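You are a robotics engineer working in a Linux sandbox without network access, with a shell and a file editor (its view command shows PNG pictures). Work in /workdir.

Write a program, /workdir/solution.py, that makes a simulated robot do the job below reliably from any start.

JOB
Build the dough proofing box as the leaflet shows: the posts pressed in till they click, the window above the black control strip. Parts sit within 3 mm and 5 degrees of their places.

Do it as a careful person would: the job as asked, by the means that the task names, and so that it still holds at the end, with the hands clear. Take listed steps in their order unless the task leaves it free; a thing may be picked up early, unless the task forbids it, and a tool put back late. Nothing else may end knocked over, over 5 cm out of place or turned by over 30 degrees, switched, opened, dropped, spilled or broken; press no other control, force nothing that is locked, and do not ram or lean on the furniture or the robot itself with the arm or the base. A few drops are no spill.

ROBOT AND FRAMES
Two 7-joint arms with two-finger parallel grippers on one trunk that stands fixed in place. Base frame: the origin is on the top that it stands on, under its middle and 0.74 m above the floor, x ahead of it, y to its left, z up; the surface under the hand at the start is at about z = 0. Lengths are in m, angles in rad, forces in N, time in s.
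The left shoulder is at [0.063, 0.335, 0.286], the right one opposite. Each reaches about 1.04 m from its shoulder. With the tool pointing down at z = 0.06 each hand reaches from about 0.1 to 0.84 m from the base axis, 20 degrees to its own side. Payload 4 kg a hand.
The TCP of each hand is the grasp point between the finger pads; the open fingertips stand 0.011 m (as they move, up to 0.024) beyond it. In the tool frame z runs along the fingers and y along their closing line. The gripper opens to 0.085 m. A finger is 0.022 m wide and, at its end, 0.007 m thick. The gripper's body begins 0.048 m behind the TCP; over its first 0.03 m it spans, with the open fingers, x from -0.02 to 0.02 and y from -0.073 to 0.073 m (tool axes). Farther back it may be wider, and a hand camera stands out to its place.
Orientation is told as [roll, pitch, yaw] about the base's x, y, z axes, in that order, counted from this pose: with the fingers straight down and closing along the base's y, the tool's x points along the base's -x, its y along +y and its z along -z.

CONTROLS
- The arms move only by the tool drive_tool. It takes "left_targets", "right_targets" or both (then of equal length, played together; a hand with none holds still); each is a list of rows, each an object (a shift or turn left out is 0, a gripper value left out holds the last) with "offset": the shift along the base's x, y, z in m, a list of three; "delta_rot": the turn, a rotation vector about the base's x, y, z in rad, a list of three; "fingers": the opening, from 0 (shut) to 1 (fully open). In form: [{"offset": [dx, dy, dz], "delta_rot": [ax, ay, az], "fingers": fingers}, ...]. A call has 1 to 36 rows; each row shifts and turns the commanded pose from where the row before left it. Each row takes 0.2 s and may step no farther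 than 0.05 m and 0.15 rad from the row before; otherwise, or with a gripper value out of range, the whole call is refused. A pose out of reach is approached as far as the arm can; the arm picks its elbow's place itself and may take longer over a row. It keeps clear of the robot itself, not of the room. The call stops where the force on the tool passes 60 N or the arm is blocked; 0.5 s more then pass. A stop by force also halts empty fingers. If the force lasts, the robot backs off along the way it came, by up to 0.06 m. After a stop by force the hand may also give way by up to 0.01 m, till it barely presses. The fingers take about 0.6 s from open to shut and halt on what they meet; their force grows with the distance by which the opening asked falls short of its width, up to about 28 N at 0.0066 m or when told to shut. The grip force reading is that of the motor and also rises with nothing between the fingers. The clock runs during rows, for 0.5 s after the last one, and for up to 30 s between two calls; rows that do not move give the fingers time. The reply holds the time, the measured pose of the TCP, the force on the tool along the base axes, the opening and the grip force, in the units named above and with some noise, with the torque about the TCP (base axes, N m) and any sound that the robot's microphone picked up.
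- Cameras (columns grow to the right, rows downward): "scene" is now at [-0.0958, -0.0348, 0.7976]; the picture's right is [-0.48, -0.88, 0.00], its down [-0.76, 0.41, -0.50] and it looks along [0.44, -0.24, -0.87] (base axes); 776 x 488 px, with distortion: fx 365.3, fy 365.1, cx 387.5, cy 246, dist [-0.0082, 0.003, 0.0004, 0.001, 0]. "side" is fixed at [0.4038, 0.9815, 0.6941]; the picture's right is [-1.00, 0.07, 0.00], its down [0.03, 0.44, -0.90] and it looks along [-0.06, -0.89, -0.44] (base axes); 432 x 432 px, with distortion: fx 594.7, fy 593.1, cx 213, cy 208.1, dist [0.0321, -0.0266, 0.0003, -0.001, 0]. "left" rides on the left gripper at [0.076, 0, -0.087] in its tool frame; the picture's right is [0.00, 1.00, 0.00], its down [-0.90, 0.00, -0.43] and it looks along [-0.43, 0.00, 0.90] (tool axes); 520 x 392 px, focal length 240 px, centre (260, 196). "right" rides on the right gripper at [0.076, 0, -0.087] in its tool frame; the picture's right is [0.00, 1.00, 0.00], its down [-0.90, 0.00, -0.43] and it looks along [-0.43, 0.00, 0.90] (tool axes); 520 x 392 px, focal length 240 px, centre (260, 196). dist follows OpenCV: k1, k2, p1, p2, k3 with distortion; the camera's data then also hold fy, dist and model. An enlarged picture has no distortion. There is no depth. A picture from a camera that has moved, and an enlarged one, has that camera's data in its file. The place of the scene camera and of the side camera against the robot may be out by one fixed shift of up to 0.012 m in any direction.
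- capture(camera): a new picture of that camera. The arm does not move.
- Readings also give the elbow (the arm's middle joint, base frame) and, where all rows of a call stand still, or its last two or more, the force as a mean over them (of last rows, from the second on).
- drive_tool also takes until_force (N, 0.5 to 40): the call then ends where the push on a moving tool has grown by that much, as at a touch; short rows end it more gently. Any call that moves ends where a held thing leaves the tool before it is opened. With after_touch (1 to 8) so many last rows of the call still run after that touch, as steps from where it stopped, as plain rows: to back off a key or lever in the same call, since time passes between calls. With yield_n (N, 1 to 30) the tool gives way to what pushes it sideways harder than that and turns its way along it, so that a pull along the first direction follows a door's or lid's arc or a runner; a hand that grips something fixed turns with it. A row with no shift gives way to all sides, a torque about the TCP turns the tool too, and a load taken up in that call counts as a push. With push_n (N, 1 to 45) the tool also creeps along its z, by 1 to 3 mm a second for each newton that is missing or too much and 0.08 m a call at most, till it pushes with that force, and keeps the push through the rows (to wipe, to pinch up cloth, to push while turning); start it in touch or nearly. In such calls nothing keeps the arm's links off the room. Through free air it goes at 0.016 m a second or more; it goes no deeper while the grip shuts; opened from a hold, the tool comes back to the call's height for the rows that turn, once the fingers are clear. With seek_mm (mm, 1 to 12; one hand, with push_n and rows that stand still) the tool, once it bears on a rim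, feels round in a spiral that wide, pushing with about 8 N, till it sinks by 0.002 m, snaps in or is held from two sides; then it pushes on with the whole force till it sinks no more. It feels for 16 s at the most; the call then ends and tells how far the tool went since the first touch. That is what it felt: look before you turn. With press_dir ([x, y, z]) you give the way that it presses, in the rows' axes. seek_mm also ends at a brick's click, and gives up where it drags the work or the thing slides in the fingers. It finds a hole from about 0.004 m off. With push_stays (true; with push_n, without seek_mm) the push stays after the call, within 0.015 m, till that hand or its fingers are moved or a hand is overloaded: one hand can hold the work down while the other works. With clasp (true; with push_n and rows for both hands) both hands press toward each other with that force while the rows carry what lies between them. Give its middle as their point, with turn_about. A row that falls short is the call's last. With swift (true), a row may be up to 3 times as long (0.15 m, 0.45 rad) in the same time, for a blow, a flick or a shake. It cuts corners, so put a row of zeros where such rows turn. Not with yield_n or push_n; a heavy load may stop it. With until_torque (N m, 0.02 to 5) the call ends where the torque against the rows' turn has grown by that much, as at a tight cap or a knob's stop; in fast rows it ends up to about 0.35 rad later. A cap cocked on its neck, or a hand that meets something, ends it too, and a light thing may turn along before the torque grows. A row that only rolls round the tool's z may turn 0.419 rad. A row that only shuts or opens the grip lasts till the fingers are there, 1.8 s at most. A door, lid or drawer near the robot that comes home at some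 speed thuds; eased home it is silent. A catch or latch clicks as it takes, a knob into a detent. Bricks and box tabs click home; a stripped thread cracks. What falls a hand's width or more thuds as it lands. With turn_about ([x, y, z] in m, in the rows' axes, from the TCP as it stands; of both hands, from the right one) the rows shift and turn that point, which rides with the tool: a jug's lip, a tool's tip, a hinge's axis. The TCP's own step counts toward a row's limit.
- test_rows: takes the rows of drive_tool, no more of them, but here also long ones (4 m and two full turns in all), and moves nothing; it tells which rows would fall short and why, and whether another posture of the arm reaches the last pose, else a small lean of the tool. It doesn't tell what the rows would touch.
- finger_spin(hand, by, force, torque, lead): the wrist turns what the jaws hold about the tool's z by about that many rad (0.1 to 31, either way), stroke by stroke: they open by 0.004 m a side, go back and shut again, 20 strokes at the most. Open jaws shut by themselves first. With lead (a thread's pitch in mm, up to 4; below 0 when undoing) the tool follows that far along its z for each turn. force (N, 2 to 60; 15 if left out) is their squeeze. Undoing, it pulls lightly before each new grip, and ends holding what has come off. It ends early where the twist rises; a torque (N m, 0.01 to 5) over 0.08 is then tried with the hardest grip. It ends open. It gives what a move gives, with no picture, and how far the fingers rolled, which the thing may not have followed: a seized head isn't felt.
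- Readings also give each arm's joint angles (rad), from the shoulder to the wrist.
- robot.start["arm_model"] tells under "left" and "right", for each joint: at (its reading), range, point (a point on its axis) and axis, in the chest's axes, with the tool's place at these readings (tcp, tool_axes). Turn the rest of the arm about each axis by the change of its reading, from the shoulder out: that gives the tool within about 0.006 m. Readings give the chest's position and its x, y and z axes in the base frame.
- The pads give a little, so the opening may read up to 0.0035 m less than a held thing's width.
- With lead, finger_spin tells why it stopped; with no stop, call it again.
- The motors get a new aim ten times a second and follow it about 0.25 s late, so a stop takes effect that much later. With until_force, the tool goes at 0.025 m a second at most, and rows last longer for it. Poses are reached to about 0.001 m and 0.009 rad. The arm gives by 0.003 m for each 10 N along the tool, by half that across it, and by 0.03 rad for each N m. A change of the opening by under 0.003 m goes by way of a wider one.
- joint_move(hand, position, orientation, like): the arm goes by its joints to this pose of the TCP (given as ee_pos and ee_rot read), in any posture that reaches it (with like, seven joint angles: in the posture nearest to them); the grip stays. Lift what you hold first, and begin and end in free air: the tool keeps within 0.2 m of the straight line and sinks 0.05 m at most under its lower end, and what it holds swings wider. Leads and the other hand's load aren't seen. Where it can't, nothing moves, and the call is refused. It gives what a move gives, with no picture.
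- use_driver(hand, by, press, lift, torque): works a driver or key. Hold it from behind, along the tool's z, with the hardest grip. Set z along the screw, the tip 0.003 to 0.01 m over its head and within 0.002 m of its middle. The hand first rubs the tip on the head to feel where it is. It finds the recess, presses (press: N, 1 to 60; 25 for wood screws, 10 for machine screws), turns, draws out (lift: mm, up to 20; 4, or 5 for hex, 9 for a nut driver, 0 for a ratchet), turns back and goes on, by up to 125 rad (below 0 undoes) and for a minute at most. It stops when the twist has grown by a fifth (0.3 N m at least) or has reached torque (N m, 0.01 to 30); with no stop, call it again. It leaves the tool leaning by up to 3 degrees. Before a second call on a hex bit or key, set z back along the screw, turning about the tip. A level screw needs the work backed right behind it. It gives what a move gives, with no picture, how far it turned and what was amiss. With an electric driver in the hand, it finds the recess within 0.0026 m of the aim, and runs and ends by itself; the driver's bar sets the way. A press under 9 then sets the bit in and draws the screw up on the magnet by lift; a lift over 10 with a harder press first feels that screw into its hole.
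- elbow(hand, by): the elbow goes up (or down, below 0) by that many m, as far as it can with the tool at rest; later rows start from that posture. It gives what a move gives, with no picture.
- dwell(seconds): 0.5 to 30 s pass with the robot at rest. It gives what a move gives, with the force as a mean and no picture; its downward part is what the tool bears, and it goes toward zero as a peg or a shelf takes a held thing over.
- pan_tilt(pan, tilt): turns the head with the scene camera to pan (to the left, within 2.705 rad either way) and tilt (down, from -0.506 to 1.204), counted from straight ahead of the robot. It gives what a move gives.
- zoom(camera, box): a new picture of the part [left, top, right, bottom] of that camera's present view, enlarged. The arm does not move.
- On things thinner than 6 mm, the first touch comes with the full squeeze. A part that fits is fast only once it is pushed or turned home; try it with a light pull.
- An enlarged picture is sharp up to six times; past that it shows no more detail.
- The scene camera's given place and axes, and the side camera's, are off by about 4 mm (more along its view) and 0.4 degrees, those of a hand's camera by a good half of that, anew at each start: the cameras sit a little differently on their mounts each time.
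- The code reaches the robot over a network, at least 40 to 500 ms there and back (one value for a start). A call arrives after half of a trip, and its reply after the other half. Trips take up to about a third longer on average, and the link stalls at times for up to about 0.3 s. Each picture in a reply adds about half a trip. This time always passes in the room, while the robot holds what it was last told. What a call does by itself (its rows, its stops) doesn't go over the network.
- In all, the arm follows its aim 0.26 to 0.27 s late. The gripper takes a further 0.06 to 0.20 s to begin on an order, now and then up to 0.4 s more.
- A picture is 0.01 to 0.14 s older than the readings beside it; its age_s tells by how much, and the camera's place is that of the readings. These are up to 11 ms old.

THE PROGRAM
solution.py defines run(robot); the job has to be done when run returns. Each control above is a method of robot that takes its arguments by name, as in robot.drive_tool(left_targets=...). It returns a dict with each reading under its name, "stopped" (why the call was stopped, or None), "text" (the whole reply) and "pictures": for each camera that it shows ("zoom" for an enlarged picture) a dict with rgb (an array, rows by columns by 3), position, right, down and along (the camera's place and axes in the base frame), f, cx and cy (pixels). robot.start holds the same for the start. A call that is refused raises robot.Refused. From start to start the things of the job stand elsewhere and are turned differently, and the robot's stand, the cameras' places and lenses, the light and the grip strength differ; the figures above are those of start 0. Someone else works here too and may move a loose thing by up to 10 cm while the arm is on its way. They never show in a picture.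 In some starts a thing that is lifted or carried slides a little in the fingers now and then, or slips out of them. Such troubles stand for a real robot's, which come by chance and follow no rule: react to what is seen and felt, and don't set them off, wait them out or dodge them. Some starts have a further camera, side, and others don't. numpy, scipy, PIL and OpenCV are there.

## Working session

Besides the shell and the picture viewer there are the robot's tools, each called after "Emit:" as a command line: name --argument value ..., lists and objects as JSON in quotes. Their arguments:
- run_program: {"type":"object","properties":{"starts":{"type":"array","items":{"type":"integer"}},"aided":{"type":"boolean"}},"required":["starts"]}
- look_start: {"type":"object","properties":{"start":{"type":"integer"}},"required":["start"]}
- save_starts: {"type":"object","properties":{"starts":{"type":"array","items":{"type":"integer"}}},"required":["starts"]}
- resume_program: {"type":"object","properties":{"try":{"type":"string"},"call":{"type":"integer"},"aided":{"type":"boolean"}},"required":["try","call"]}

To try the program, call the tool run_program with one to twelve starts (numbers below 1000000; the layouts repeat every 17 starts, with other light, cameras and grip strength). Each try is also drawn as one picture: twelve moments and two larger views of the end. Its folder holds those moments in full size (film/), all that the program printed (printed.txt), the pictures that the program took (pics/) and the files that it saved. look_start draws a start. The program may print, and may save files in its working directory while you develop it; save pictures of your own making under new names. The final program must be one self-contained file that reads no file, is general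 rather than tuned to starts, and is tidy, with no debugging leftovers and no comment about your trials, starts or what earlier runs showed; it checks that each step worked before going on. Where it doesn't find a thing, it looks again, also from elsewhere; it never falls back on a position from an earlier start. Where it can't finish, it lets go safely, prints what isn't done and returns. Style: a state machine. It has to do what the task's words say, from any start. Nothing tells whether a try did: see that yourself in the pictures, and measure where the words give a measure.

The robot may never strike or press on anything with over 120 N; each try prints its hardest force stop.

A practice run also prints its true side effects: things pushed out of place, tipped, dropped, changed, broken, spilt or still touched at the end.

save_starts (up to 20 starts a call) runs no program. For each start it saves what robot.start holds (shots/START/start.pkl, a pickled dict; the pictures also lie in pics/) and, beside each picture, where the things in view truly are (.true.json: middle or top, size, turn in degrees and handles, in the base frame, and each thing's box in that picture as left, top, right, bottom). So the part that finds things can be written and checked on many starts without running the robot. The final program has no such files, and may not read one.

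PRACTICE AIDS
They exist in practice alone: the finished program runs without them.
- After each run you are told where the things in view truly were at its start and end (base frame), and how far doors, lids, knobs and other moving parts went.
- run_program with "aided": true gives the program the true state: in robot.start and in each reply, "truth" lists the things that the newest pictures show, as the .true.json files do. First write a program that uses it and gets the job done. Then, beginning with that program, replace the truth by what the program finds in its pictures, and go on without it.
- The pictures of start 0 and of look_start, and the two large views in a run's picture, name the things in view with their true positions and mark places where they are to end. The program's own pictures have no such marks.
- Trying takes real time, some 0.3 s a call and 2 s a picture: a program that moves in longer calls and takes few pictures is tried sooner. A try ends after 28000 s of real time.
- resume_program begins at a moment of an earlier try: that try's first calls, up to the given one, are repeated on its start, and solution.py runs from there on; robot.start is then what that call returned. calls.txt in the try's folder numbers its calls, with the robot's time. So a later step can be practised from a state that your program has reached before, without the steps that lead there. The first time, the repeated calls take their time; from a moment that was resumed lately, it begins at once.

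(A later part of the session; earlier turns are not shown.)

```bash
cd /workdir; wc src/*.py; cat build.sh; cat src/1_geometry.py
```

```text
  180   962  6823 src/1_geometry.py
  362  2195 18715 src/2_vision.py
  306  1868 14338 src/3_things.py
  293  1715 14988 src/4_arm.py
  224  1460 12307 src/5_world.py
  441  2263 22356 src/6_builder.py
  116   896  7612 src/debug.py
 1922 11359 97139 total
#!/bin/bash
# build.sh [clean | extra.py [state.pk]]
cd /workdir; cat src/[1-9]_*.py > solution.py
if [ "$1" != clean ]; then cat src/debug.py >> solution.py
  for a in "$@"; do case $a in *.py) cat $a >> solution.py;; *.pk) echo "RESUME = '$(base64 -w0 $a)'" >> solution.py;; esac; done
fi
python3 -c "import solution" && wc -l solution.py
"""Builds the dough proofing box in the leaflet's order.

Pan, rack, four posts, back panel, two side panels, window, lid. A state machine
(class Builder) takes each part through find, grip, carry, align, seat, release
and check. Poses are 4x4 matrices. A part's frame has its origin under its middle
and x along its long side; a hand's frame has x toward its camera and z up its wrist.
"""
import contextlib
import itertools
from collections import namedtuple
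from dataclasses import dataclass

import cv2
import numpy as np
from scipy.optimize import least_squares
from scipy.spatial.transform import Rotation

# ---------------------------------------------------------------- geometry


def wrap(angle, period=2 * np.pi):
    return (angle + period / 2) % period - period / 2


def unit(vectors):
    return vectors / np.maximum(np.linalg.norm(vectors, axis=-1, keepdims=True), 1e-12)


def frame(x=0.0, y=0.0, z=0.0, yaw=0.0, pitch=0.0, roll=0.0):
    """The pose, or array of poses, with this place and heading, then tilted by the rotation vector (roll, pitch, 0)."""
    x, y, z, yaw, pitch, roll = np.broadcast_arrays(x, y, z, yaw, pitch, roll)
    half = np.hypot(pitch, roll) / 2
    a, b, w = roll * np.sinc(half / np.pi) / 2, pitch * np.sinc(half / np.pi) / 2, np.cos(half)
    first, second = np.array([1 - 2 * b * b, 2 * a * b, 2 * w * b]), np.array([2 * a * b, 1 - 2 * a * a, -2 * w * a])
    cos, sin, zero = np.cos(yaw), np.sin(yaw), np.zeros(x.shape)
    rows = [[*(cos * first - sin * second), x], [*(sin * first + cos * second), y],
            [-2 * w * b, 2 * w * a, 2 * w * w - 1, z], [zero, zero, zero, zero + 1]]
    return np.moveaxis(np.array(rows, float), (0, 1), (-2, -1))


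def station(pose):
    """The inverse of frame: x, y, z, yaw, pitch and roll of a pose or of an array of poses."""
    scale = 1 / np.maximum(np.sinc(tilt(pose) / np.pi), 1e-9)
    yaw = np.arctan2(pose[..., 1, 0] - pose[..., 0, 1], pose[..., 0, 0] + pose[..., 1, 1])
    return np.stack([*np.moveaxis(pose[..., :3, 3], -1, 0), yaw, -pose[..., 2, 0] * scale, pose[..., 2, 1] * scale], -1)


def posed(stations):
    return frame(*np.moveaxis(stations, -1, 0))


def tilt(pose):
    """The angle between a pose's z axis and the vertical."""
    return np.arccos(np.clip(pose[..., 2, 2], -1, 1))


def rigid(shift, turn=(0, 0, 0)):
    """The pose with this shift and rotation vector."""
    pose = np.eye(4)
    pose[:3, :3] = cv2.Rodrigues(np.array(turn, float))[0]
    pose[:3, 3] = shift
    return pose


def inverse(pose):
    return np.linalg.inv(pose)


def apply(pose, points):
    """The points as moved by a pose; by an array of poses, one set of points for each."""
    shift = pose[:3, 3] if pose.ndim == 2 else pose[..., None, :3, 3]
    return np.asarray(points) @ pose[..., :3, :3].swapaxes(-1, -2) + shift


def raised(pose, height):
    return frame(z=height) @ pose


def gap(pose, other):
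    """The distance between two poses and the angle between them."""
    turn = Rotation.from_matrix(pose[:3, :3] @ other[:3, :3].T).magnitude()
    return np.linalg.norm(pose[:3, 3] - other[:3, 3]), turn


def grid(*axes):
    """Every combination of the values given for each column."""
    columns = np.meshgrid(*[np.atleast_1d(axis) for axis in axes], indexing="ij")
    return np.stack(columns, -1).reshape(-1, len(axes)).astype(float)


def spread(half, count):
    return np.linspace(-half, half, count)


def both(value):
    return [-value, value]


Box = namedtuple("Box", "pose half rounding", defaults=[0.0])


def block(pose, size, pad=0.0):
    """The box of this size that stands on the pose's origin."""
    return Box(pose @ frame(z=size[2] / 2), np.array(size) / 2 + pad)


def padded(box, pad):
    return Box(box.pose, box.half + pad, box.rounding + pad)


def shell(box, spacing):
    """Points over the faces of a box."""
    points = grid(*[spread(half, 2 + int(2 * half / spacing)) for half in box.half])
    points = points[(np.abs(points) > box.half - 1e-9).any(1)]
    core = np.clip(points, box.rounding - box.half, box.half - box.rounding)
    return apply(box.pose, core + box.rounding * unit(points - core))


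def rod(start, end, radius):
    """The rounded box around the line from start to end."""
    z = unit(end - start)
    x = unit(np.cross(z, np.eye(3)[np.argmin(np.abs(z))]))
    pose = np.eye(4)
    pose[:3] = np.column_stack([x, np.cross(z, x), z, (start + end) / 2])
    return Box(pose, np.array([radius, radius, np.linalg.norm(end - start) / 2 + radius]), radius)


def wire_frame(box):
    """A box's twelve edges, each as a pair of points."""
    corners = apply(box.pose, grid(both(1), both(1), both(1)) * box.half)
    return corners[[(corner, corner + bit) for corner in range(8) for bit in (1, 2, 4) if not corner & bit]]


def lengths(lines):
    return np.linalg.norm(lines[..., 1, :] - lines[..., 0, :], axis=-1)


def beads(boxes, spacing):
    """Balls of no radius over the faces of the boxes."""
    return np.pad(np.concatenate([shell(box, spacing) for box in boxes] or [np.zeros((0, 3))]), ((0, 0), (0, 1)))


def distance(box, points):
    """How far the points are outside a box; negative inside it."""
    excess = np.abs(apply(inverse(box.pose), points)) - box.half + box.rounding
    return np.linalg.norm(np.maximum(excess, 0), axis=-1) + np.minimum(excess.max(-1), 0) - box.rounding


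def room_left(boxes, balls, poses):
    """How near the balls (x, y, z, radius) come to the boxes when they ride on each of the poses."""
    centres = apply(poses, balls[:, :3])
    return np.min([(distance(box, centres) - balls[:, 3]).min(-1) for box in boxes], 0)


def ball_gap(balls, others, poses):
    """How near the other balls, riding on each of the poses, come to the first ones."""
    apart = np.linalg.norm(apply(poses, others[:, :3])[..., None, :] - balls[:, :3], axis=-1)
    return (apart - others[:, 3:] - balls[:, 3]).min((-2, -1))


def first_hit(start, rays, boxes):
    """After how many of its lengths each ray from the start enters one of the boxes."""
    nearest = np.full(rays.shape[:-1], np.inf)
    for box in boxes:
        origin = apply(inverse(box.pose), start)
        inward = 1 / (rays @ box.pose[:3, :3] + 1e-12)
        middle, half = -origin * inward, box.half * np.abs(inward)
        enter, leave = (middle - half).max(-1), (middle + half).min(-1)
        nearest = np.where((enter < leave) & (leave > 0), np.minimum(nearest, enter), nearest)
    return nearest


def distinct(items, merit, places, apart, most):
    """The best items, leaving out those whose place is near that of a better one."""
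    left, kept = np.argsort(-merit), []
    while len(left) and len(kept) < most:
        kept.append(left[0])
        left = left[np.linalg.norm(places[left] - places[left[0]], axis=1) > apart]
    return items[kept]
```

```bash
cd /workdir; cat src/2_vision.py
```

```text
# ---------------------------------------------------------------- pictures

# Colour weights. On log colours they give contrasts that shade and exposure leave alone.
COOL = (-1, 0, 1)
WARM = (1, 0, -1)
GREEN = (-1, 1, 0)
YELLOW = (0, 1, -1)
LIGHT = (0, 1, 0)
BLUE = (0, 0, 1)

# One feature of a thing: its inner points exceed its outer points by `contrast` in `tint`.
# Where several points are stacked in one's place, the lowest value among them counts.
Cue = namedtuple("Cue", "tint contrast inner outer")
# Points on a thing's edges, with the direction along each edge, its outward side, the radius
# of its rounding and the tint in which the inside exceeds the outside (zero: any change).
Edges = namedtuple("Edges", "point along outward radius tint")


class View:
    """A picture, its camera, and a mask of the places in it that are hidden."""

    def __init__(self, shot, mount):
        self.rgb = np.asarray(shot["rgb"], np.float32)
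        self.focal = float(shot["f"])
        self.centre = np.array([shot["cx"], shot["cy"]], float)
        if shot.get("dist") is not None:
            ideal = np.array([[self.focal, 0, shot["cx"]], [0, self.focal, shot["cy"]], [0, 0, 1]])
            lens = ideal.copy()
            lens[1, 1] = shot["fy"]
            self.rgb = cv2.undistort(self.rgb, lens, np.array(shot["dist"], float), None, ideal)
        axes = np.array([shot["right"], shot["down"], shot["along"]], float).T
        self.nominal = rigid(shot["position"], Rotation.from_matrix(axes).as_rotvec())
        self.hidden = np.zeros(self.rgb.shape[:2], np.uint8)
        self.calibrated = bool(mount.any())
        self.remount(mount)

    def remount(self, mount):
        """Corrects the camera's pose by a shift and a turn in its own axes."""
        pose = self.nominal @ rigid(mount[:3], mount[3:])
        self.eye, self.to_camera = pose[:3, 3], inverse(pose)

    def project(self, points):
        local = apply(self.to_camera, points)
        return local[..., :2] / np.maximum(local[..., 2:], 1e-3) * self.focal + self.centre

    def rays(self, pixels):
        """The directions from the eye through the pixels, each one metre deep."""
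        local = np.concatenate([(pixels - self.centre) / self.focal, np.ones((*pixels.shape[:-1], 1))], -1)
        return local @ self.to_camera[:3, :3]

    def scale(self, points):
        """Pixels per metre at the points."""
        return self.focal / np.maximum(apply(self.to_camera, points)[..., 2], 1e-3)

    def hide(self, boxes):
        for box in boxes:
            points = np.maximum(shell(box, 0.02), (-np.inf, -np.inf, 0))
            points = points[apply(self.to_camera, points)[:, 2] > 0.005]
            if len(points) > 2:
                pixels = np.clip(self.project(points), -30000, 30000).astype(np.int32)
                cv2.fillConvexPoly(self.hidden, cv2.convexHull(pixels), 1)
        return self

    def without(self, boxes):
        """A copy in which the boxes are hidden too."""
        other = View.__new__(View)
        other.__dict__.update(self.__dict__, hidden=self.hidden.copy())
        return other.hide(boxes)

    def layer(self, tint, blur):
        """The log-colour picture in one tint, not a number where hidden."""
        image = np.log(self.rgb + 8) @ np.array(tint, np.float32)
        image = cv2.GaussianBlur(image, (0, 0), max(blur, 0.5))
        image[self.hidden > 0] = np.nan
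        return image


def sample(image, pixels):
    """The image at the pixels, not a number outside it."""
    flat = (pixels.reshape(-1, 2) - 0.5).astype(np.float32)
    rows = np.concatenate([flat, np.zeros((-len(flat) % 1024, 2), np.float32)]).reshape(-1, 1024, 2)
    values = cv2.remap(image, np.clip(rows, -9, 9999), None, cv2.INTER_LINEAR, borderValue=(np.nan,) * 3)
    return values.reshape(-1, *image.shape[2:])[:len(flat)].reshape(pixels.shape[:-1] + image.shape[2:])


def match(view, cues, layers, places, unseen, stride=1):
    """How well the cues fit, from below 0 to 1, at each place (x, y, z, yaw)."""
    turn, shift = view.to_camera[:3, :3].astype(np.float32), view.to_camera[:3, 3].astype(np.float32)
    places = places.astype(np.float32)
    origin = (places[:, :3] @ turn.T + shift)[:, None]
    cos, sin = np.cos(places[:, 3:]), np.sin(places[:, 3:])
    axes = np.stack([cos * turn[:, 0] + sin * turn[:, 1], cos * turn[:, 1] - sin * turn[:, 0],
                     np.broadcast_to(turn[:, 2], (len(places), 3))], 1)

    def look_up(image, points):
        points = points[::stride].astype(np.float32)
        local = origin + points.reshape(-1, 3) @ axes
        pixels = local[..., :2] * (view.focal / np.maximum(local[..., 2:], 1e-3)) + view.centre.astype(np.float32)
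        return sample(image, pixels).reshape(len(places), len(points), -1).min(-1)

    scores = []
    for cue in cues:
        image = layers[cue.tint]
        step = (look_up(image, cue.inner) - look_up(image, cue.outer)) / cue.contrast
        scores.append(np.where(np.isnan(step), unseen, np.clip(step, -0.5, 1)).mean(1))
    return (np.mean(scores, 0) + np.min(scores, 0)) / 2


def search(view, model, places, step, turn, unseen=0.3, rounds=2):
    """The best pose and its score, among the places (x, y, z, yaw) and close around the best of them.

    model(margin) gives the cues with their points that far from the thing's edges.
    step and turn tell how far the places lie apart.
    """
    scale = np.median(view.scale(places[::1 + len(places) // 500, :3]))
    for remaining in range(rounds, -1, -1):
        cues = model(max(step, 1.5 / scale))
        layers = {tint: view.layer(tint, 0.35 * step * scale) for tint in {cue.tint for cue in cues}}
        if len(places) > 5000:
            rough = np.concatenate([match(view, cues, layers, part, unseen, stride=5)
                                    for part in np.array_split(places, 1 + len(places) // 20000)])
            places = places[np.argsort(-rough)[:4000]]
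        scores = match(view, cues, layers, places, unseen)
        if not remaining:
            break
        step, turn = step / 2, turn / 2
        nearby = grid(spread(2 * step, 5), spread(2 * step, 5), 0, spread(2 * turn, 5))
        places = (places[np.argsort(-scores)[:16], None] + nearby).reshape(-1, 4)
    return frame(*places[np.argmax(scores)]), float(scores.max())


def stacked(points, shifts):
    return points[:, None] + np.array(shifts, float)


def outline(half_x, half_y, heights, margin, count=7):
    """Pairs of points just inside and just outside a block that spans these heights."""
    def ring(offset):
        return stacked(np.concatenate([grid(spread(0.8 * half_x, count), both(half_y + offset), 0),
                                       grid(both(half_x + offset), spread(0.75 * half_y, count - 2), 0)]),
                       grid(0, 0, heights))
    return ring(-margin), ring(margin)


def edge(start, end, outward, tint=(0, 0, 0), radius=0.0, spacing=0.005):
    start, end = np.array(start, float), np.array(end, float)
    count = max(2, int(np.linalg.norm(end - start) / spacing))
    points = start + np.outer((np.arange(count) + 0.5) / count, end - start)
    return Edges(points, *[np.tile(np.array(value, float), (count, 1))
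                           for value in (unit(end - start), outward, [radius], tint)])


def silhouette(low, high, eye, tint, trim=0.002, radius=0.0, spacing=0.005, keep=lambda outward: True):
    """The edges that outline the box from low to high, as the eye sees it."""
    bounds = np.array([low, high], float)
    facing = np.array([eye < bounds[0], eye > bounds[1]])
    edges = []
    for axis, first, second in itertools.product(range(3), (0, 1), (0, 1)):
        across = [(axis + 1) % 3, (axis + 2) % 3]
        outward = np.zeros(3)
        outward[across] = 2 * first - 1, 2 * second - 1
        if facing[first, across[0]] != facing[second, across[1]] and keep(outward):
            ends = bounds + np.outer([trim, -trim], np.eye(3)[axis])
            ends[:, across] = bounds[[first, second], across] - radius * outward[across]
            if ends[1, axis] > ends[0, axis]:
                edges.append(edge(*ends, outward, tint, radius, spacing))
    return edges


def moved(model, offset):
    """The edge model of a part that lies at this offset."""
    turn = offset[:3, :3].T
    return lambda eye: [line._replace(point=apply(offset, line.point), along=line.along @ turn, outward=line.outward @ turn)
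                        for line in model(apply(inverse(offset), eye))]


def joined(*models):
    return lambda eye: [line for model in models for line in model(eye)]


def trace(view, model, pose, reach, screens):
    """Finds a thing's edges within reach of where its pose puts them.

    Gives the edge points in the thing's frame, the pixels found for them, the edges' normals
    in the picture, and how many points were in view.
    """
    eye = apply(inverse(pose), view.eye)
    edges = Edges(*map(np.concatenate, zip(*model(eye))))
    side = unit(np.cross(edges.along, edges.point - eye))
    side *= np.sign((side * edges.outward).sum(1, keepdims=True))
    local = edges.point + edges.radius * side
    points = apply(pose, local)
    pixels = view.project(points)
    along = unit(view.project(apply(pose, local + 1e-4 * edges.along)) - pixels)
    normal = along[:, ::-1] * [1, -1]
    normal *= np.sign((normal * (view.project(apply(pose, local + 1e-4 * side)) - pixels)).sum(1, keepdims=True))

    span = np.clip(reach * view.scale(points), 2, 40)[:, None]
    offsets = np.arange(-np.ceil(span.max()) - 2, np.ceil(span.max()) + 2.1, 0.5)
    probes = (pixels[:, None, None] + offsets[:, None] * normal[:, None, None]
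              + spread(2.5, 5)[:, None, None] * along[:, None, None])
    profile = sample(np.where(view.hidden[..., None] > 0, np.float32(np.nan), view.rgb), probes).mean(1)
    change, offsets = profile[:, :-4] - profile[:, 4:], offsets[2:-2]
    level = (profile[:, :-4] + profile[:, 4:]).mean(-1) / 2 + 40
    strength = np.where(edges.tint.any(1, keepdims=True), (change * edges.tint[:, None]).sum(-1),
                        np.linalg.norm(change, axis=-1) / 1.7)
    visible = ~np.isnan(strength[:, np.abs(offsets) <= 2]).any(1) & (first_hit(view.eye, points - view.eye, screens) > 1)
    strength, level = np.nan_to_num(strength), np.nan_to_num(level, nan=1)
    peaks = (strength >= np.roll(strength, 1, 1)) & (strength >= np.roll(strength, -1, 1)) & (np.abs(offsets) <= span)
    merit = np.where(peaks, np.minimum(strength / level, 0.4), 0) * (1 - 0.6 * (offsets / span) ** 2)
    best = merit.argmax(1)
    rows = np.arange(len(best))
    weight = np.maximum(strength - 0.5 * strength[rows, best, None], 0) * (np.abs(offsets - offsets[best, None]) <= 2)
    found = pixels + normal * ((weight @ offsets) / np.maximum(weight.sum(1), 1e-6))[:, None]
    good = visible & (merit[rows, best] > 0.035)
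    return local[good], found[good], normal[good], int(visible.sum())


Fit = namedtuple("Fit", "pose values support count")
POINTS_ALIKE = 6    # neighbouring edge points share their errors, so about this many count as one


def fit(views, model, pose_of, prior, reaches, screens=()):
    """Adjusts the values that pose_of(values, view) turns into a pose till the model's edges lie on the pictures'.

    prior tells how far each value is expected to be from zero. support is the share
    of the edge points in view that were met; count is their number.
    """
    prior = np.array(prior, float)
    values = np.zeros(len(prior))
    for reach in reaches:
        traces = [trace(view, model, pose_of(values, view), reach, screens) for view in views]
        scales = [view.scale(apply(pose_of(values, view), local)) for view, (local, *_) in zip(views, traces)]

        def misses(trial):
            return np.concatenate([((view.project(apply(pose_of(trial, view), local)) - found) * normal).sum(1) / scale
                                   for view, (local, found, normal, _), scale in zip(views, traces, scales)])

        def cost(trial):
            error = misses(trial) / (reach / 4)
            return np.concatenate([np.sign(error) * np.sqrt(np.log1p(error ** 2) / POINTS_ALIKE), trial / prior])

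        values = least_squares(cost, values, x_scale=prior, max_nfev=20).x
    count = int((np.abs(misses(values)) < reaches[-1] / 2).sum())
    return Fit(pose_of(values, views[0]), values, count / max(1, sum(t[3] for t in traces)), count)



# What a thing in any pose is found by: its straight edges, and points inside its outline
# that exceed the table by `contrast` in `tint`.
Shape = namedtuple("Shape", "wires inside tint contrast")
SLANTS = 12
UNSEEN = 0.3    # what a point that can't be seen counts for


def slant(lines):
    along = lines[..., 1, :] - lines[..., 0, :]
    return np.arctan2(along[..., 1], along[..., 0]) * SLANTS / np.pi


def dotted(lines, count):
    """Evenly spaced points on each line."""
    shares = (np.arange(count)[:, None] + 0.5) / count
    return lines[..., :1, :] * (1 - shares) + lines[..., 1:, :] * shares


class Sketch:
    """The straight strokes in a view that aren't edges of the known boxes, and its colour."""

    def __init__(self, view, known, shape):
        self.view, self.size = view, np.array(view.hidden.shape[::-1])
        detector = cv2.createLineSegmentDetector(cv2.LSD_REFINE_STD, 0.8, 0.6, 1.0)
        strokes = [np.zeros((0, 2, 2))]
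        for tint, gain in ((LIGHT, 70), (COOL, 120), (GREEN, 120)):
            image = np.log(view.rgb + 8) @ np.array(tint, np.float32)
            lines = detector.detect(np.uint8(np.clip(128 + gain * (image - (image.max() + image.min()) / 2), 0, 255)))[0]
            strokes += [] if lines is None else [lines.reshape(-1, 2, 2) + 0.5]
        strokes = np.concatenate(strokes)
        wires = np.concatenate([wire_frame(box) for box in known])
        wires = wires[(apply(view.to_camera, wires)[..., 2] > 0.03).all(1)]
        apart = self.distances(view.project(wires))[(self.bins(strokes), *self.cells(dotted(strokes, 5)))]
        strokes = strokes[(apart.mean(1) > 2.5) & (sample(np.float32(view.hidden), strokes.mean(1)) == 0)]
        self.strokes = strokes[lengths(strokes) > 18]
        self.apart = self.distances(strokes[lengths(strokes) > 7])
        pixels = grid(np.arange(self.size[1]), np.arange(self.size[0]))[:, ::-1] + 0.5
        self.depth = np.where(view.hidden, 0, first_hit(view.eye, view.rays(pixels), known).reshape(view.hidden.shape))
        colour = view.layer(shape.tint, 1)
        self.colour = np.clip(3 * (colour - np.nanpercentile(colour, 20)) / shape.contrast - 2, 0, 1)

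    def distances(self, lines):
        """For each slant, how far each pixel is from a line of that slant."""
        canvas = np.ones((SLANTS, *self.view.hidden.shape), np.uint8)
        for line, angle in zip(np.int32(lines), slant(lines)):
            for index in (np.floor(angle), np.ceil(angle)):
                cv2.line(canvas[int(index) % SLANTS], *line, 0)
        return np.array([cv2.distanceTransform(layer, cv2.DIST_L2, 3) for layer in canvas])

    @staticmethod
    def bins(lines):
        return np.int32(np.round(slant(lines)))[..., None] % SLANTS

    def cells(self, pixels):
        return np.moveaxis(np.int32(np.clip(pixels, 0, self.size - 1)), -1, 0)[::-1]

    def read(self, points, value):
        """The mean over the points of value(rows, columns, pixels per metre)."""
        pixels, scale = self.view.project(points), self.view.scale(points)
        rows, columns = self.cells(pixels)
        seen = ((pixels > 0) & (pixels < self.size)).all(-1) & (self.view.focal / scale < self.depth[rows, columns] + 0.006)
        return np.where(seen, value(rows, columns, scale), UNSEEN).mean(-1)

    def on_strokes(self, wires, slack, count):
        """From 0 to 1, how well strokes follow that many points on each wire, within the slack."""
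        bins = self.bins(self.view.project(wires))
        return self.read(dotted(wires, count), lambda rows, columns, scale:
                         np.maximum(1 - (self.apart[bins, rows, columns] / (1.5 + slack * scale)) ** 2, 0))

    def in_colour(self, points):
        return self.read(points, lambda rows, columns, _: self.colour[rows, columns])


def space_lines(sketches, most=60):
    """The edges over the table that the sketches agree on best."""
    lines = []
    for first, second in itertools.combinations(sketches, 2):
        rays, others = first.view.rays(first.strokes), second.view.rays(second.strokes)
        normals = unit(np.cross(others[:, 0], others[:, 1]))
        slope = np.einsum("sek,tk->ste", rays, normals)
        depth = (normals @ (second.view.eye - first.view.eye))[:, None] / np.where(np.abs(slope) < 0.05, np.inf, slope)
        ends = first.view.eye + rays[:, None] * depth[..., None]
        stroke, other = np.nonzero(((ends[..., 2] > -0.005) & (ends[..., 2] < 0.24) & (depth > 0.05)).all(-1))
        ends, target = ends[stroke, other], second.strokes[other]
        along = target[:, 1] - target[:, 0]
        share = np.einsum("sek,sk->se", second.view.project(ends) - target[:, :1], along) / lengths(target)[:, None] ** 2
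        lines.append(ends[np.ptp(np.clip(share, 0, 1), axis=1) > 0.4 * np.maximum(np.ptp(share, axis=1), 1)])
    lines = np.concatenate(lines)
    lines = lines[(lengths(lines) > 0.03) & (lengths(lines) < 0.24)]
    merit = np.mean([sketch.on_strokes(lines, 0, 8) for sketch in sketches], 0) + np.minimum(lengths(lines), 0.1)
    return distinct(lines, merit, lines.mean(1), 0.008, most)


def hunches(sketches, shape):
    """The poses that lay one of a shape's wires on an edge in space."""
    lines = space_lines(sketches)
    spins = frame(yaw=np.arange(-np.pi, np.pi, np.pi / 36))
    poses = [np.zeros((0, 4, 4))]
    for wire in shape.wires[(shape.wires.sum(1)[:, :2] >= 0).all(1)]:
        for line in np.concatenate([lines, lines[:, ::-1]]):
            spare = lengths(wire) - lengths(line)
            if spare > -0.01:
                slides = frame(z=spread(max(spare, 0) / 2, 1 + int(np.clip(spare / 0.008, 0, 2))))
                poses.append((rod(*line, 0).pose @ slides[:, None] @ spins @ inverse(rod(*wire, 0).pose)).reshape(-1, 4, 4))
    return np.concatenate(poses)


def likeness(sketches, shape, poses, slack):
    """From 0 to 1, how well the sketches show the shape in each pose."""
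    wires = apply(poses, shape.wires.reshape(-1, 3)).reshape(len(poses), *shape.wires.shape)
    weight = np.sqrt(lengths(shape.wires))
    outline = np.mean([sketch.on_strokes(wires, slack, 4) for sketch in sketches], 0) @ weight / weight.sum()
    return outline * (1 + np.mean([sketch.in_colour(apply(poses, shape.inside)) for sketch in sketches], 0)) / 2
```

```bash
cd /workdir; cat src/3_things.py
```

```text
# ---------------------------------------------------------------- the things, and how they look

BASE_SIZE = (0.2242, 0.1742, 0.039)
BASE_TOP = 0.034
SOCKET_X, SOCKET_Y, SOCKET_HALF, SOCKET_FLOOR = 0.095, 0.070, 0.0103, 0.014
STRIP_HALF, STRIP_Y = 0.0745, -0.0795
POST_SIZE, POST_CORE, POST_FOOT = (0.0197, 0.0197, 0.135), 0.0043, 0.02
POST_TOP = SOCKET_FLOOR + POST_SIZE[2]
PANEL_HEIGHT, PANEL_THICKNESS, LONG_PANEL, SHORT_PANEL = 0.1145, 0.004, 0.179, 0.129
PAN_SIZE, PAN_ROUNDING = (0.095, 0.056, 0.016), 0.009
RACK_SIZE = (0.152, 0.106, 0.030)
SLATS, SLAT_HALF, SLAT_FOOT = (-0.047, -0.0157, 0.0157, 0.047), 0.006, 0.021
LID_SIZE = (0.223, 0.173, 0.038)
LID_PLUG, LID_TOP = 0.008, 0.0108
POST_STAND_SIZE = (0.21, 0.0593, 0.026)
PANEL_STAND_SIZE = (0.14, 0.164, 0.03)
SLOT_FLOOR, RIB_SIZE = 0.008, (0.104, 0.018, 0.03)
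POST_SLOTS = (-0.0825, -0.0275, 0.0275, 0.0825)
PANEL_SLOTS = (-0.063, -0.021, 0.021, 0.063)
LEAFLET_WIDTH, LEAFLET_LENGTH, LEAFLET_SLOPE = 0.42, 0.3, 1.085
TABLE_DEPTH = 0.8
SIDES = np.array([(1, 0, 0), (-1, 0, 0), (0, 1, 0), (0, -1, 0)])


def table_cues(margin):
    """The table's right, back and front edges, counted from its back right corner."""
    right = grid(np.linspace(-0.76, -0.04, 20), 0, 0)
    back = grid(0, np.linspace(0.04, 1.3, 25), 0)
    front = back - [TABLE_DEPTH, 0, 0]
    return [Cue(WARM, 0.2, points + np.multiply(inward, margin), points - np.multiply(inward, margin))
            for points, inward in ((right, (0, 1, 0)), (back, (-1, 0, 0)), (front, (1, 0, 0)))]


def leaflet_board(pose):
    """The frame of a leaflet's sloping board: x across it, y up it."""
    return pose @ rigid((0, 0, 0), (LEAFLET_SLOPE, 0, 0))


def leaflet_cues(margin):
    board = leaflet_board(np.eye(4))

    def foot(offset):
        return apply(board, grid(spread(0.19, 12), -offset, 0))

    def sides(offset, low, high):
        return apply(board, grid(both(LEAFLET_WIDTH / 2 + offset), np.linspace(low, high, 6), 0))

    def head(offset):
        return apply(board, grid(spread(0.19, 8), LEAFLET_LENGTH + offset, 0))

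    return [Cue(COOL, 0.35, foot(-margin), foot(margin)),
            Cue(BLUE, 0.4, sides(-margin, 0.015, 0.13), sides(margin, 0.015, 0.13)),
            Cue(BLUE, 0.15, np.concatenate([sides(-margin, 0.15, 0.28), head(-margin)]),
                np.concatenate([sides(margin, 0.15, 0.28), head(margin)]))]


def base_cues(margin):
    sockets = grid(both(SOCKET_X), both(SOCKET_Y), BASE_TOP)
    beside = np.concatenate([sockets * [1, 0.6, 1], sockets * [0.65, 1, 1]])
    return [Cue(COOL, 0.35, *outline(BASE_SIZE[0] / 2, BASE_SIZE[1] / 2, (0, BASE_TOP), margin)),
            Cue(LIGHT, 0.35, beside, np.tile(sockets, (2, 1)))]


def corner_cues(margin):
    """The four posts on the base, and the rack between them."""
    posts = grid(both(SOCKET_X), both(SOCKET_Y), np.linspace(0.06, POST_TOP, 5))
    slats = grid(spread(0.05, 5), SLATS[1:3], BASE_TOP + RACK_SIZE[2])
    return [Cue(GREEN, 0.15, posts, stacked(posts, grid(spread(0.025, 3), spread(0.025, 3), 0))),
            Cue(GREEN, 0.15, posts, np.tile(slats, (2, 1)))]


def strip_cues(margin):
    strip = grid(spread(0.06, 9), (STRIP_Y - BASE_SIZE[1] / 2) / 2, BASE_TOP)
    return [Cue(LIGHT, 1.0, strip * [1, -1, 1], strip)]


def lid_cues(margin):
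    around = grid(both(0.035), both(0.035), LID_TOP)
    knob = grid(both(0.005), both(0.005), LID_SIZE[2] - 0.004)
    return [Cue(COOL, 0.35, *outline(LID_SIZE[0] / 2, LID_SIZE[1] / 2, LID_TOP, margin)),
            Cue(GREEN, 0.25, knob, around)]


def pan_cues(margin):
    inner, outer = outline(PAN_SIZE[0] / 2, PAN_SIZE[1] / 2, (0.004, PAN_SIZE[2]), margin)
    return [Cue(COOL, 0.35, inner[side], outer[side]) for side in (slice(0, 14, 2), slice(1, 14, 2), slice(14, 24))]


def rack_cues(margin):
    along, top = spread(0.05, 5), RACK_SIZE[2]
    slats = grid(along, SLATS, top)
    ends = grid(both(1), SLATS, 1)
    half = RACK_SIZE[0] / 2
    return [Cue(LIGHT, 0.35, slats, slats + [0, 0.0157, 0]), Cue(LIGHT, 0.35, slats, slats - [0, 0.0157, 0]),
            Cue(LIGHT, 0.35, ends * [half - margin, 1, top], stacked(ends * [half + margin, 1, top], grid(0, 0, (0, -top)))),
            Cue(YELLOW, 0.06, slats, slats * [1, 0, 0] + np.sign(slats) * [0, 0.09, 0])]


def post_stand_cues(slots):
    """The stand with posts in these slots."""
    def model(margin):
        posts = grid(slots, 0, np.linspace(0.04, 0.135, 6))
        half = np.array(POST_STAND_SIZE) / 2
        return [Cue(GREEN, 0.35, posts, stacked(posts, [(0.0275, 0, 0), (-0.0275, 0, 0), (0, 0.03, 0), (0, -0.03, 0)])),
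                Cue(LIGHT, 0.25, *outline(half[0], half[1], POST_STAND_SIZE[2], margin))]
    return model


def panel_stand_cues(panels):
    """The stand with white panels, given as (slot, length), in it."""
    def model(margin):
        top = SLOT_FLOOR + PANEL_HEIGHT
        cues = [Cue(LIGHT, 0.15, *outline(PANEL_STAND_SIZE[0] / 2, PANEL_STAND_SIZE[1] / 2, SLOT_FLOOR, margin))]
        for slot, length in panels:
            rim = grid(spread(length / 2 - margin, 8), slot, top)
            face = grid(both(length / 2 - margin), slot, np.linspace(0.07, top - 0.005, 3))
            cues.append(Cue(BLUE, 0.15, np.concatenate([rim, rim, face]),
                            np.concatenate([rim + [0, 0.013, 0], rim - [0, 0.013, 0],
                                            face + np.sign(face) * [2 * margin, 0, 0]])))
        return cues
    return model


def upper(outward):
    return outward[2] > 0


def top_edges(size, tint, trim=0.004, radius=0.0):
    """The upper edges that outline a block of this size."""
    high = np.array(size) * [0.5, 0.5, 1]
    return lambda eye: silhouette(high * [-1, -1, 0], high, eye, tint, trim, radius, keep=upper)


def base_edges(eye):
    """The base's upper outline, the black strip's inner edge and the near rims of the sockets."""
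    high = np.array([BASE_SIZE[0] / 2, BASE_SIZE[1] / 2, BASE_TOP])
    edges = silhouette(high * [-1, -1, 0], high, eye, BLUE, 0.006, 0.003, keep=lambda out: out[2] > 0 and out[1] >= 0)
    edges.append(edge((-0.07, STRIP_Y, BASE_TOP), (0.07, STRIP_Y, BASE_TOP), (0, -1, 0), LIGHT))
    for socket in grid(both(SOCKET_X), both(SOCKET_Y), BASE_TOP):
        for side in SIDES:
            if (eye - socket) @ side > SOCKET_HALF:
                middle, along = socket + SOCKET_HALF * side, 0.008 * np.cross(side, (0, 0, 1))
                edges.append(edge(middle - along, middle + along, -side, LIGHT, spacing=0.003))
    return edges


def rack_edges(eye):
    half, top = RACK_SIZE[0] / 2, RACK_SIZE[2]
    return [line for y in SLATS
            for line in silhouette((-half, y - SLAT_HALF, SLAT_FOOT), (half, y + SLAT_HALF, top), eye,
                                   (0.7, 0.5, -1.2), spacing=0.0027, keep=lambda out: out[2] > 0 or out[1] == 0)]


def post_edges(eye, buried=0.0):
    """A post's sides, the corner blocks and the core at its top, and its foot unless that is buried."""
    half, top, tint = POST_SIZE[0] / 2, POST_SIZE[2], (-1, 0, 0)
    edges = silhouette((-half, -half, buried), (half, half, top), eye, tint, spacing=0.004, keep=lambda out: out[2] == 0)
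    for side in SIDES:
        along, up = np.cross(side, (0, 0, 1)), np.array([0, 0, top])
        spans = [(half * side + up, *span) for span in ((-0.009, -0.0055), (0.0055, 0.009)) if eye @ side < half]
        spans += [(POST_CORE * side + up, -0.003, 0.003)] * bool(eye @ side < -0.02)
        spans += [(0.0094 * side, -0.008, 0.008)] * bool(eye @ side > 0.02 and not buried)
        edges += [edge(middle + first * along, middle + last * along, side, tint, spacing=0.001) for middle, first, last in spans]
    return edges


def pan_edges(eye):
    """The pan's rounded rim: its outer edge, or its inner one where the eye sees the wall from outside."""
    straight = np.array([*(np.array(PAN_SIZE[:2]) / 2 - PAN_ROUNDING), 0])
    edges = []
    for angle in np.radians(np.arange(0, 360, 30)):
        side, along = np.round(frame(yaw=angle)[:3, :2].T, 6)
        middle = straight * np.sign(side) + PAN_ROUNDING * side + [0, 0, PAN_SIZE[2] - 0.0003]
        inner = (eye - middle) @ side > 0
        middle -= 0.0012 * inner * side
        reach = along * (0.002 if along[:2].all() else np.abs(along) @ straight)
        edges.append(edge(middle - reach, middle + reach, side, (0, -inner.astype(int), 0), spacing=0.003))
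    return edges


def lid_edges(eye):
    high = np.array([LID_SIZE[0] / 2, LID_SIZE[1] / 2, LID_TOP])
    return silhouette((-high[0], -high[1], LID_PLUG), high, eye, BLUE, 0.004)


def panel_edges(length):
    """A panel's outline and the two ends of its top."""
    high = np.array([length / 2, PANEL_THICKNESS / 2, PANEL_HEIGHT])
    ends = [edge(high * [side, -0.3, 1], high * [side, 0.3, 1], (side, 0, 0), spacing=0.0001) for side in both(1)]
    return lambda eye: ends + silhouette(high * [-1, -1, 0], high, eye, (0, 0, 0), trim=0.005, spacing=0.003)


def loose_post_edges(eye):
    """A post seen from any side: its outline, and its grooves, which end above its foot."""
    half, top = POST_SIZE[0] / 2, POST_SIZE[2]
    edges = silhouette((-half, -half, 0), (half, half, top), eye, (0, 0, 0), spacing=0.002)
    for side in SIDES[SIDES @ unit(eye - [0, 0, top / 2]) > 0.4]:
        across, foot = 0.003 * np.cross(side, (0, 0, 1)), half * side + [0, 0, POST_FOOT]
        edges.append(edge(foot - across, foot + across, (0, 0, 1), spacing=0.001))
        edges += [edge(foot + rim, foot + rim + [0, 0, top - POST_FOOT], unit(rim), spacing=0.004) for rim in both(across)]
    return edges


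def rectangle(half):
    """The sides of the rectangle between the two half sizes that aren't zero."""
    wires = np.unique(wire_frame(Box(np.eye(4), np.array(half))), axis=0)
    return wires[lengths(wires) > 0]


def plate_shape(size, height):
    wires = rectangle((size[0] / 2, size[1] / 2, 0)) + [0, 0, height]
    return Shape(wires, grid(both(size[0] / 4), both(size[1] / 4), height), COOL, 0.3)


def panel_shape(length):
    wires = rectangle((length / 2, 0, PANEL_HEIGHT / 2)) + [0, 0, PANEL_HEIGHT / 2]
    return Shape(wires, grid(spread(0.35 * length, 3), 0, (0.02, 0.057, 0.095)), COOL, 0.3)


POST_SHAPE = Shape(wire_frame(block(np.eye(4), POST_SIZE)), grid(0, 0, np.linspace(0.01, 0.125, 6)), GREEN, 0.65)
RACK_SHAPE = Shape(np.concatenate([rectangle((RACK_SIZE[0] / 2, SLAT_HALF, 0)) + [0, y, RACK_SIZE[2]] for y in SLATS]),
                   grid(both(0.04), SLATS, RACK_SIZE[2]), LIGHT, 0.5)


@dataclass(frozen=True, eq=False)
class Kind:
    """How a kind of part looks, and how it is gripped and seated. Heights are those of the part's foot."""
    size: tuple
    edges: object
    shape: Shape
    grip_height: float          # of the TCP above the foot
    width: float                # opening that holds it
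    gape: float                 # opening that passes over it
    headings: int               # evenly spaced turns of the hand that can grip it
    symmetry: int               # evenly spaced turns at which it fits its seat
    offsets: tuple              # where along it the fingers may grip
    look_height: float          # how far above the grip the hand stands to see it whole
    entry: float                # height over the table at which it starts to enter its seat
    slack: float                # how far above its seat a touch may stop it once it has entered
    push: float                 # the force that takes it over the lead-in of its seat

    @property
    def turns(self):
        return np.arange(self.symmetry) * 2 * np.pi / self.symmetry

    @property
    def centre(self):
        return frame(z=self.size[2] / 2)

    @property
    def flips(self):
        """The ways up in which it is the same."""
        upended = self.centre @ frame(pitch=np.pi) @ inverse(self.centre)
        return np.array([np.eye(4), upended] if self in PANELS else [np.eye(4)])


PAN = Kind(PAN_SIZE, pan_edges, plate_shape(PAN_SIZE, PAN_SIZE[2]),
           0.022, 0.056, 0.078, 2, 2, (0, -0.02, 0.02), 0.12, 0.039, 0.012, 4)
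RACK = Kind(RACK_SIZE, rack_edges, RACK_SHAPE, 0.039, 0.0435, 0.050, 2, 2, (0, -0.02, 0.02), 0.15, 0.039, 0.008, 4)
POST = Kind(POST_SIZE, post_edges, POST_SHAPE, 0.125, 0.02, 0.04, 4, 4, (0,), 0.12, BASE_TOP, 0.013, 9)
LONG, SHORT = (Kind((length, PANEL_THICKNESS, PANEL_HEIGHT), panel_edges(length), panel_shape(length),
                    0.106, PANEL_THICKNESS, 0.032, 2, 2, (0, -0.015, 0.015), 0.13, POST_TOP, 0.02, 6)
               for length in (LONG_PANEL, SHORT_PANEL))
LID = Kind(LID_SIZE, lid_edges, plate_shape(LID_SIZE, LID_TOP), 0.040, 0.029, 0.064, 12, 2, (0,), 0.2, POST_TOP, 0.004, 5)
PANELS = (LONG, SHORT)
LID_SEAT = POST_TOP - LID_PLUG


@dataclass(eq=False)
class Part:
    """A part lies at `offset` in the frame of its `holder`: itself, a stand, the base or a hand."""
    name: str
    kind: Kind
    seats: list
    holder: str
    offset: np.ndarray
    tries: int = 0
    astray: bool = False        # it has lain, or lies, otherwise than it was set out


def solid(kind, pose):
    """The boxes that closely enclose a part."""
    sizes = [(*LID_SIZE[:2], LID_TOP), (LID.width, LID.width, LID_SIZE[2])] if kind is LID else [kind.size]
    return [block(pose, size) for size in sizes]


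def parts_in_order():
    """The parts in the order of the leaflet's steps, each with the seats that suit it in the base's frame."""
    def loose(name, kind, height):
        return Part(name, kind, [frame(z=height)], name, np.eye(4))

    def panel(name, kind, slot, *seats):
        return Part(name, kind, [frame(x, y, BASE_TOP, yaw) for x, y, yaw in seats],
                    "panel stand", frame(0, PANEL_SLOTS[slot], SLOT_FLOOR))

    sockets = list(frame(*grid(both(SOCKET_X), both(SOCKET_Y), SOCKET_FLOOR).T))
    sides = [(x, 0, np.pi / 2) for x in both(SOCKET_X)]
    return [loose("pan", PAN, BASE_TOP), loose("rack", RACK, BASE_TOP),
            *[Part(f"post {number}", POST, sockets, "post stand", frame(x, 0, SLOT_FLOOR))
              for number, x in enumerate(POST_SLOTS[::-1], 1)],
            panel("back panel", LONG, 3, (0, SOCKET_Y, 0)),
            panel("side panel 1", SHORT, 2, *sides), panel("side panel 2", SHORT, 1, *sides),
            panel("window", LONG, 0, (0, -SOCKET_Y, 0)),
            loose("lid", LID, LID_SEAT)]
```

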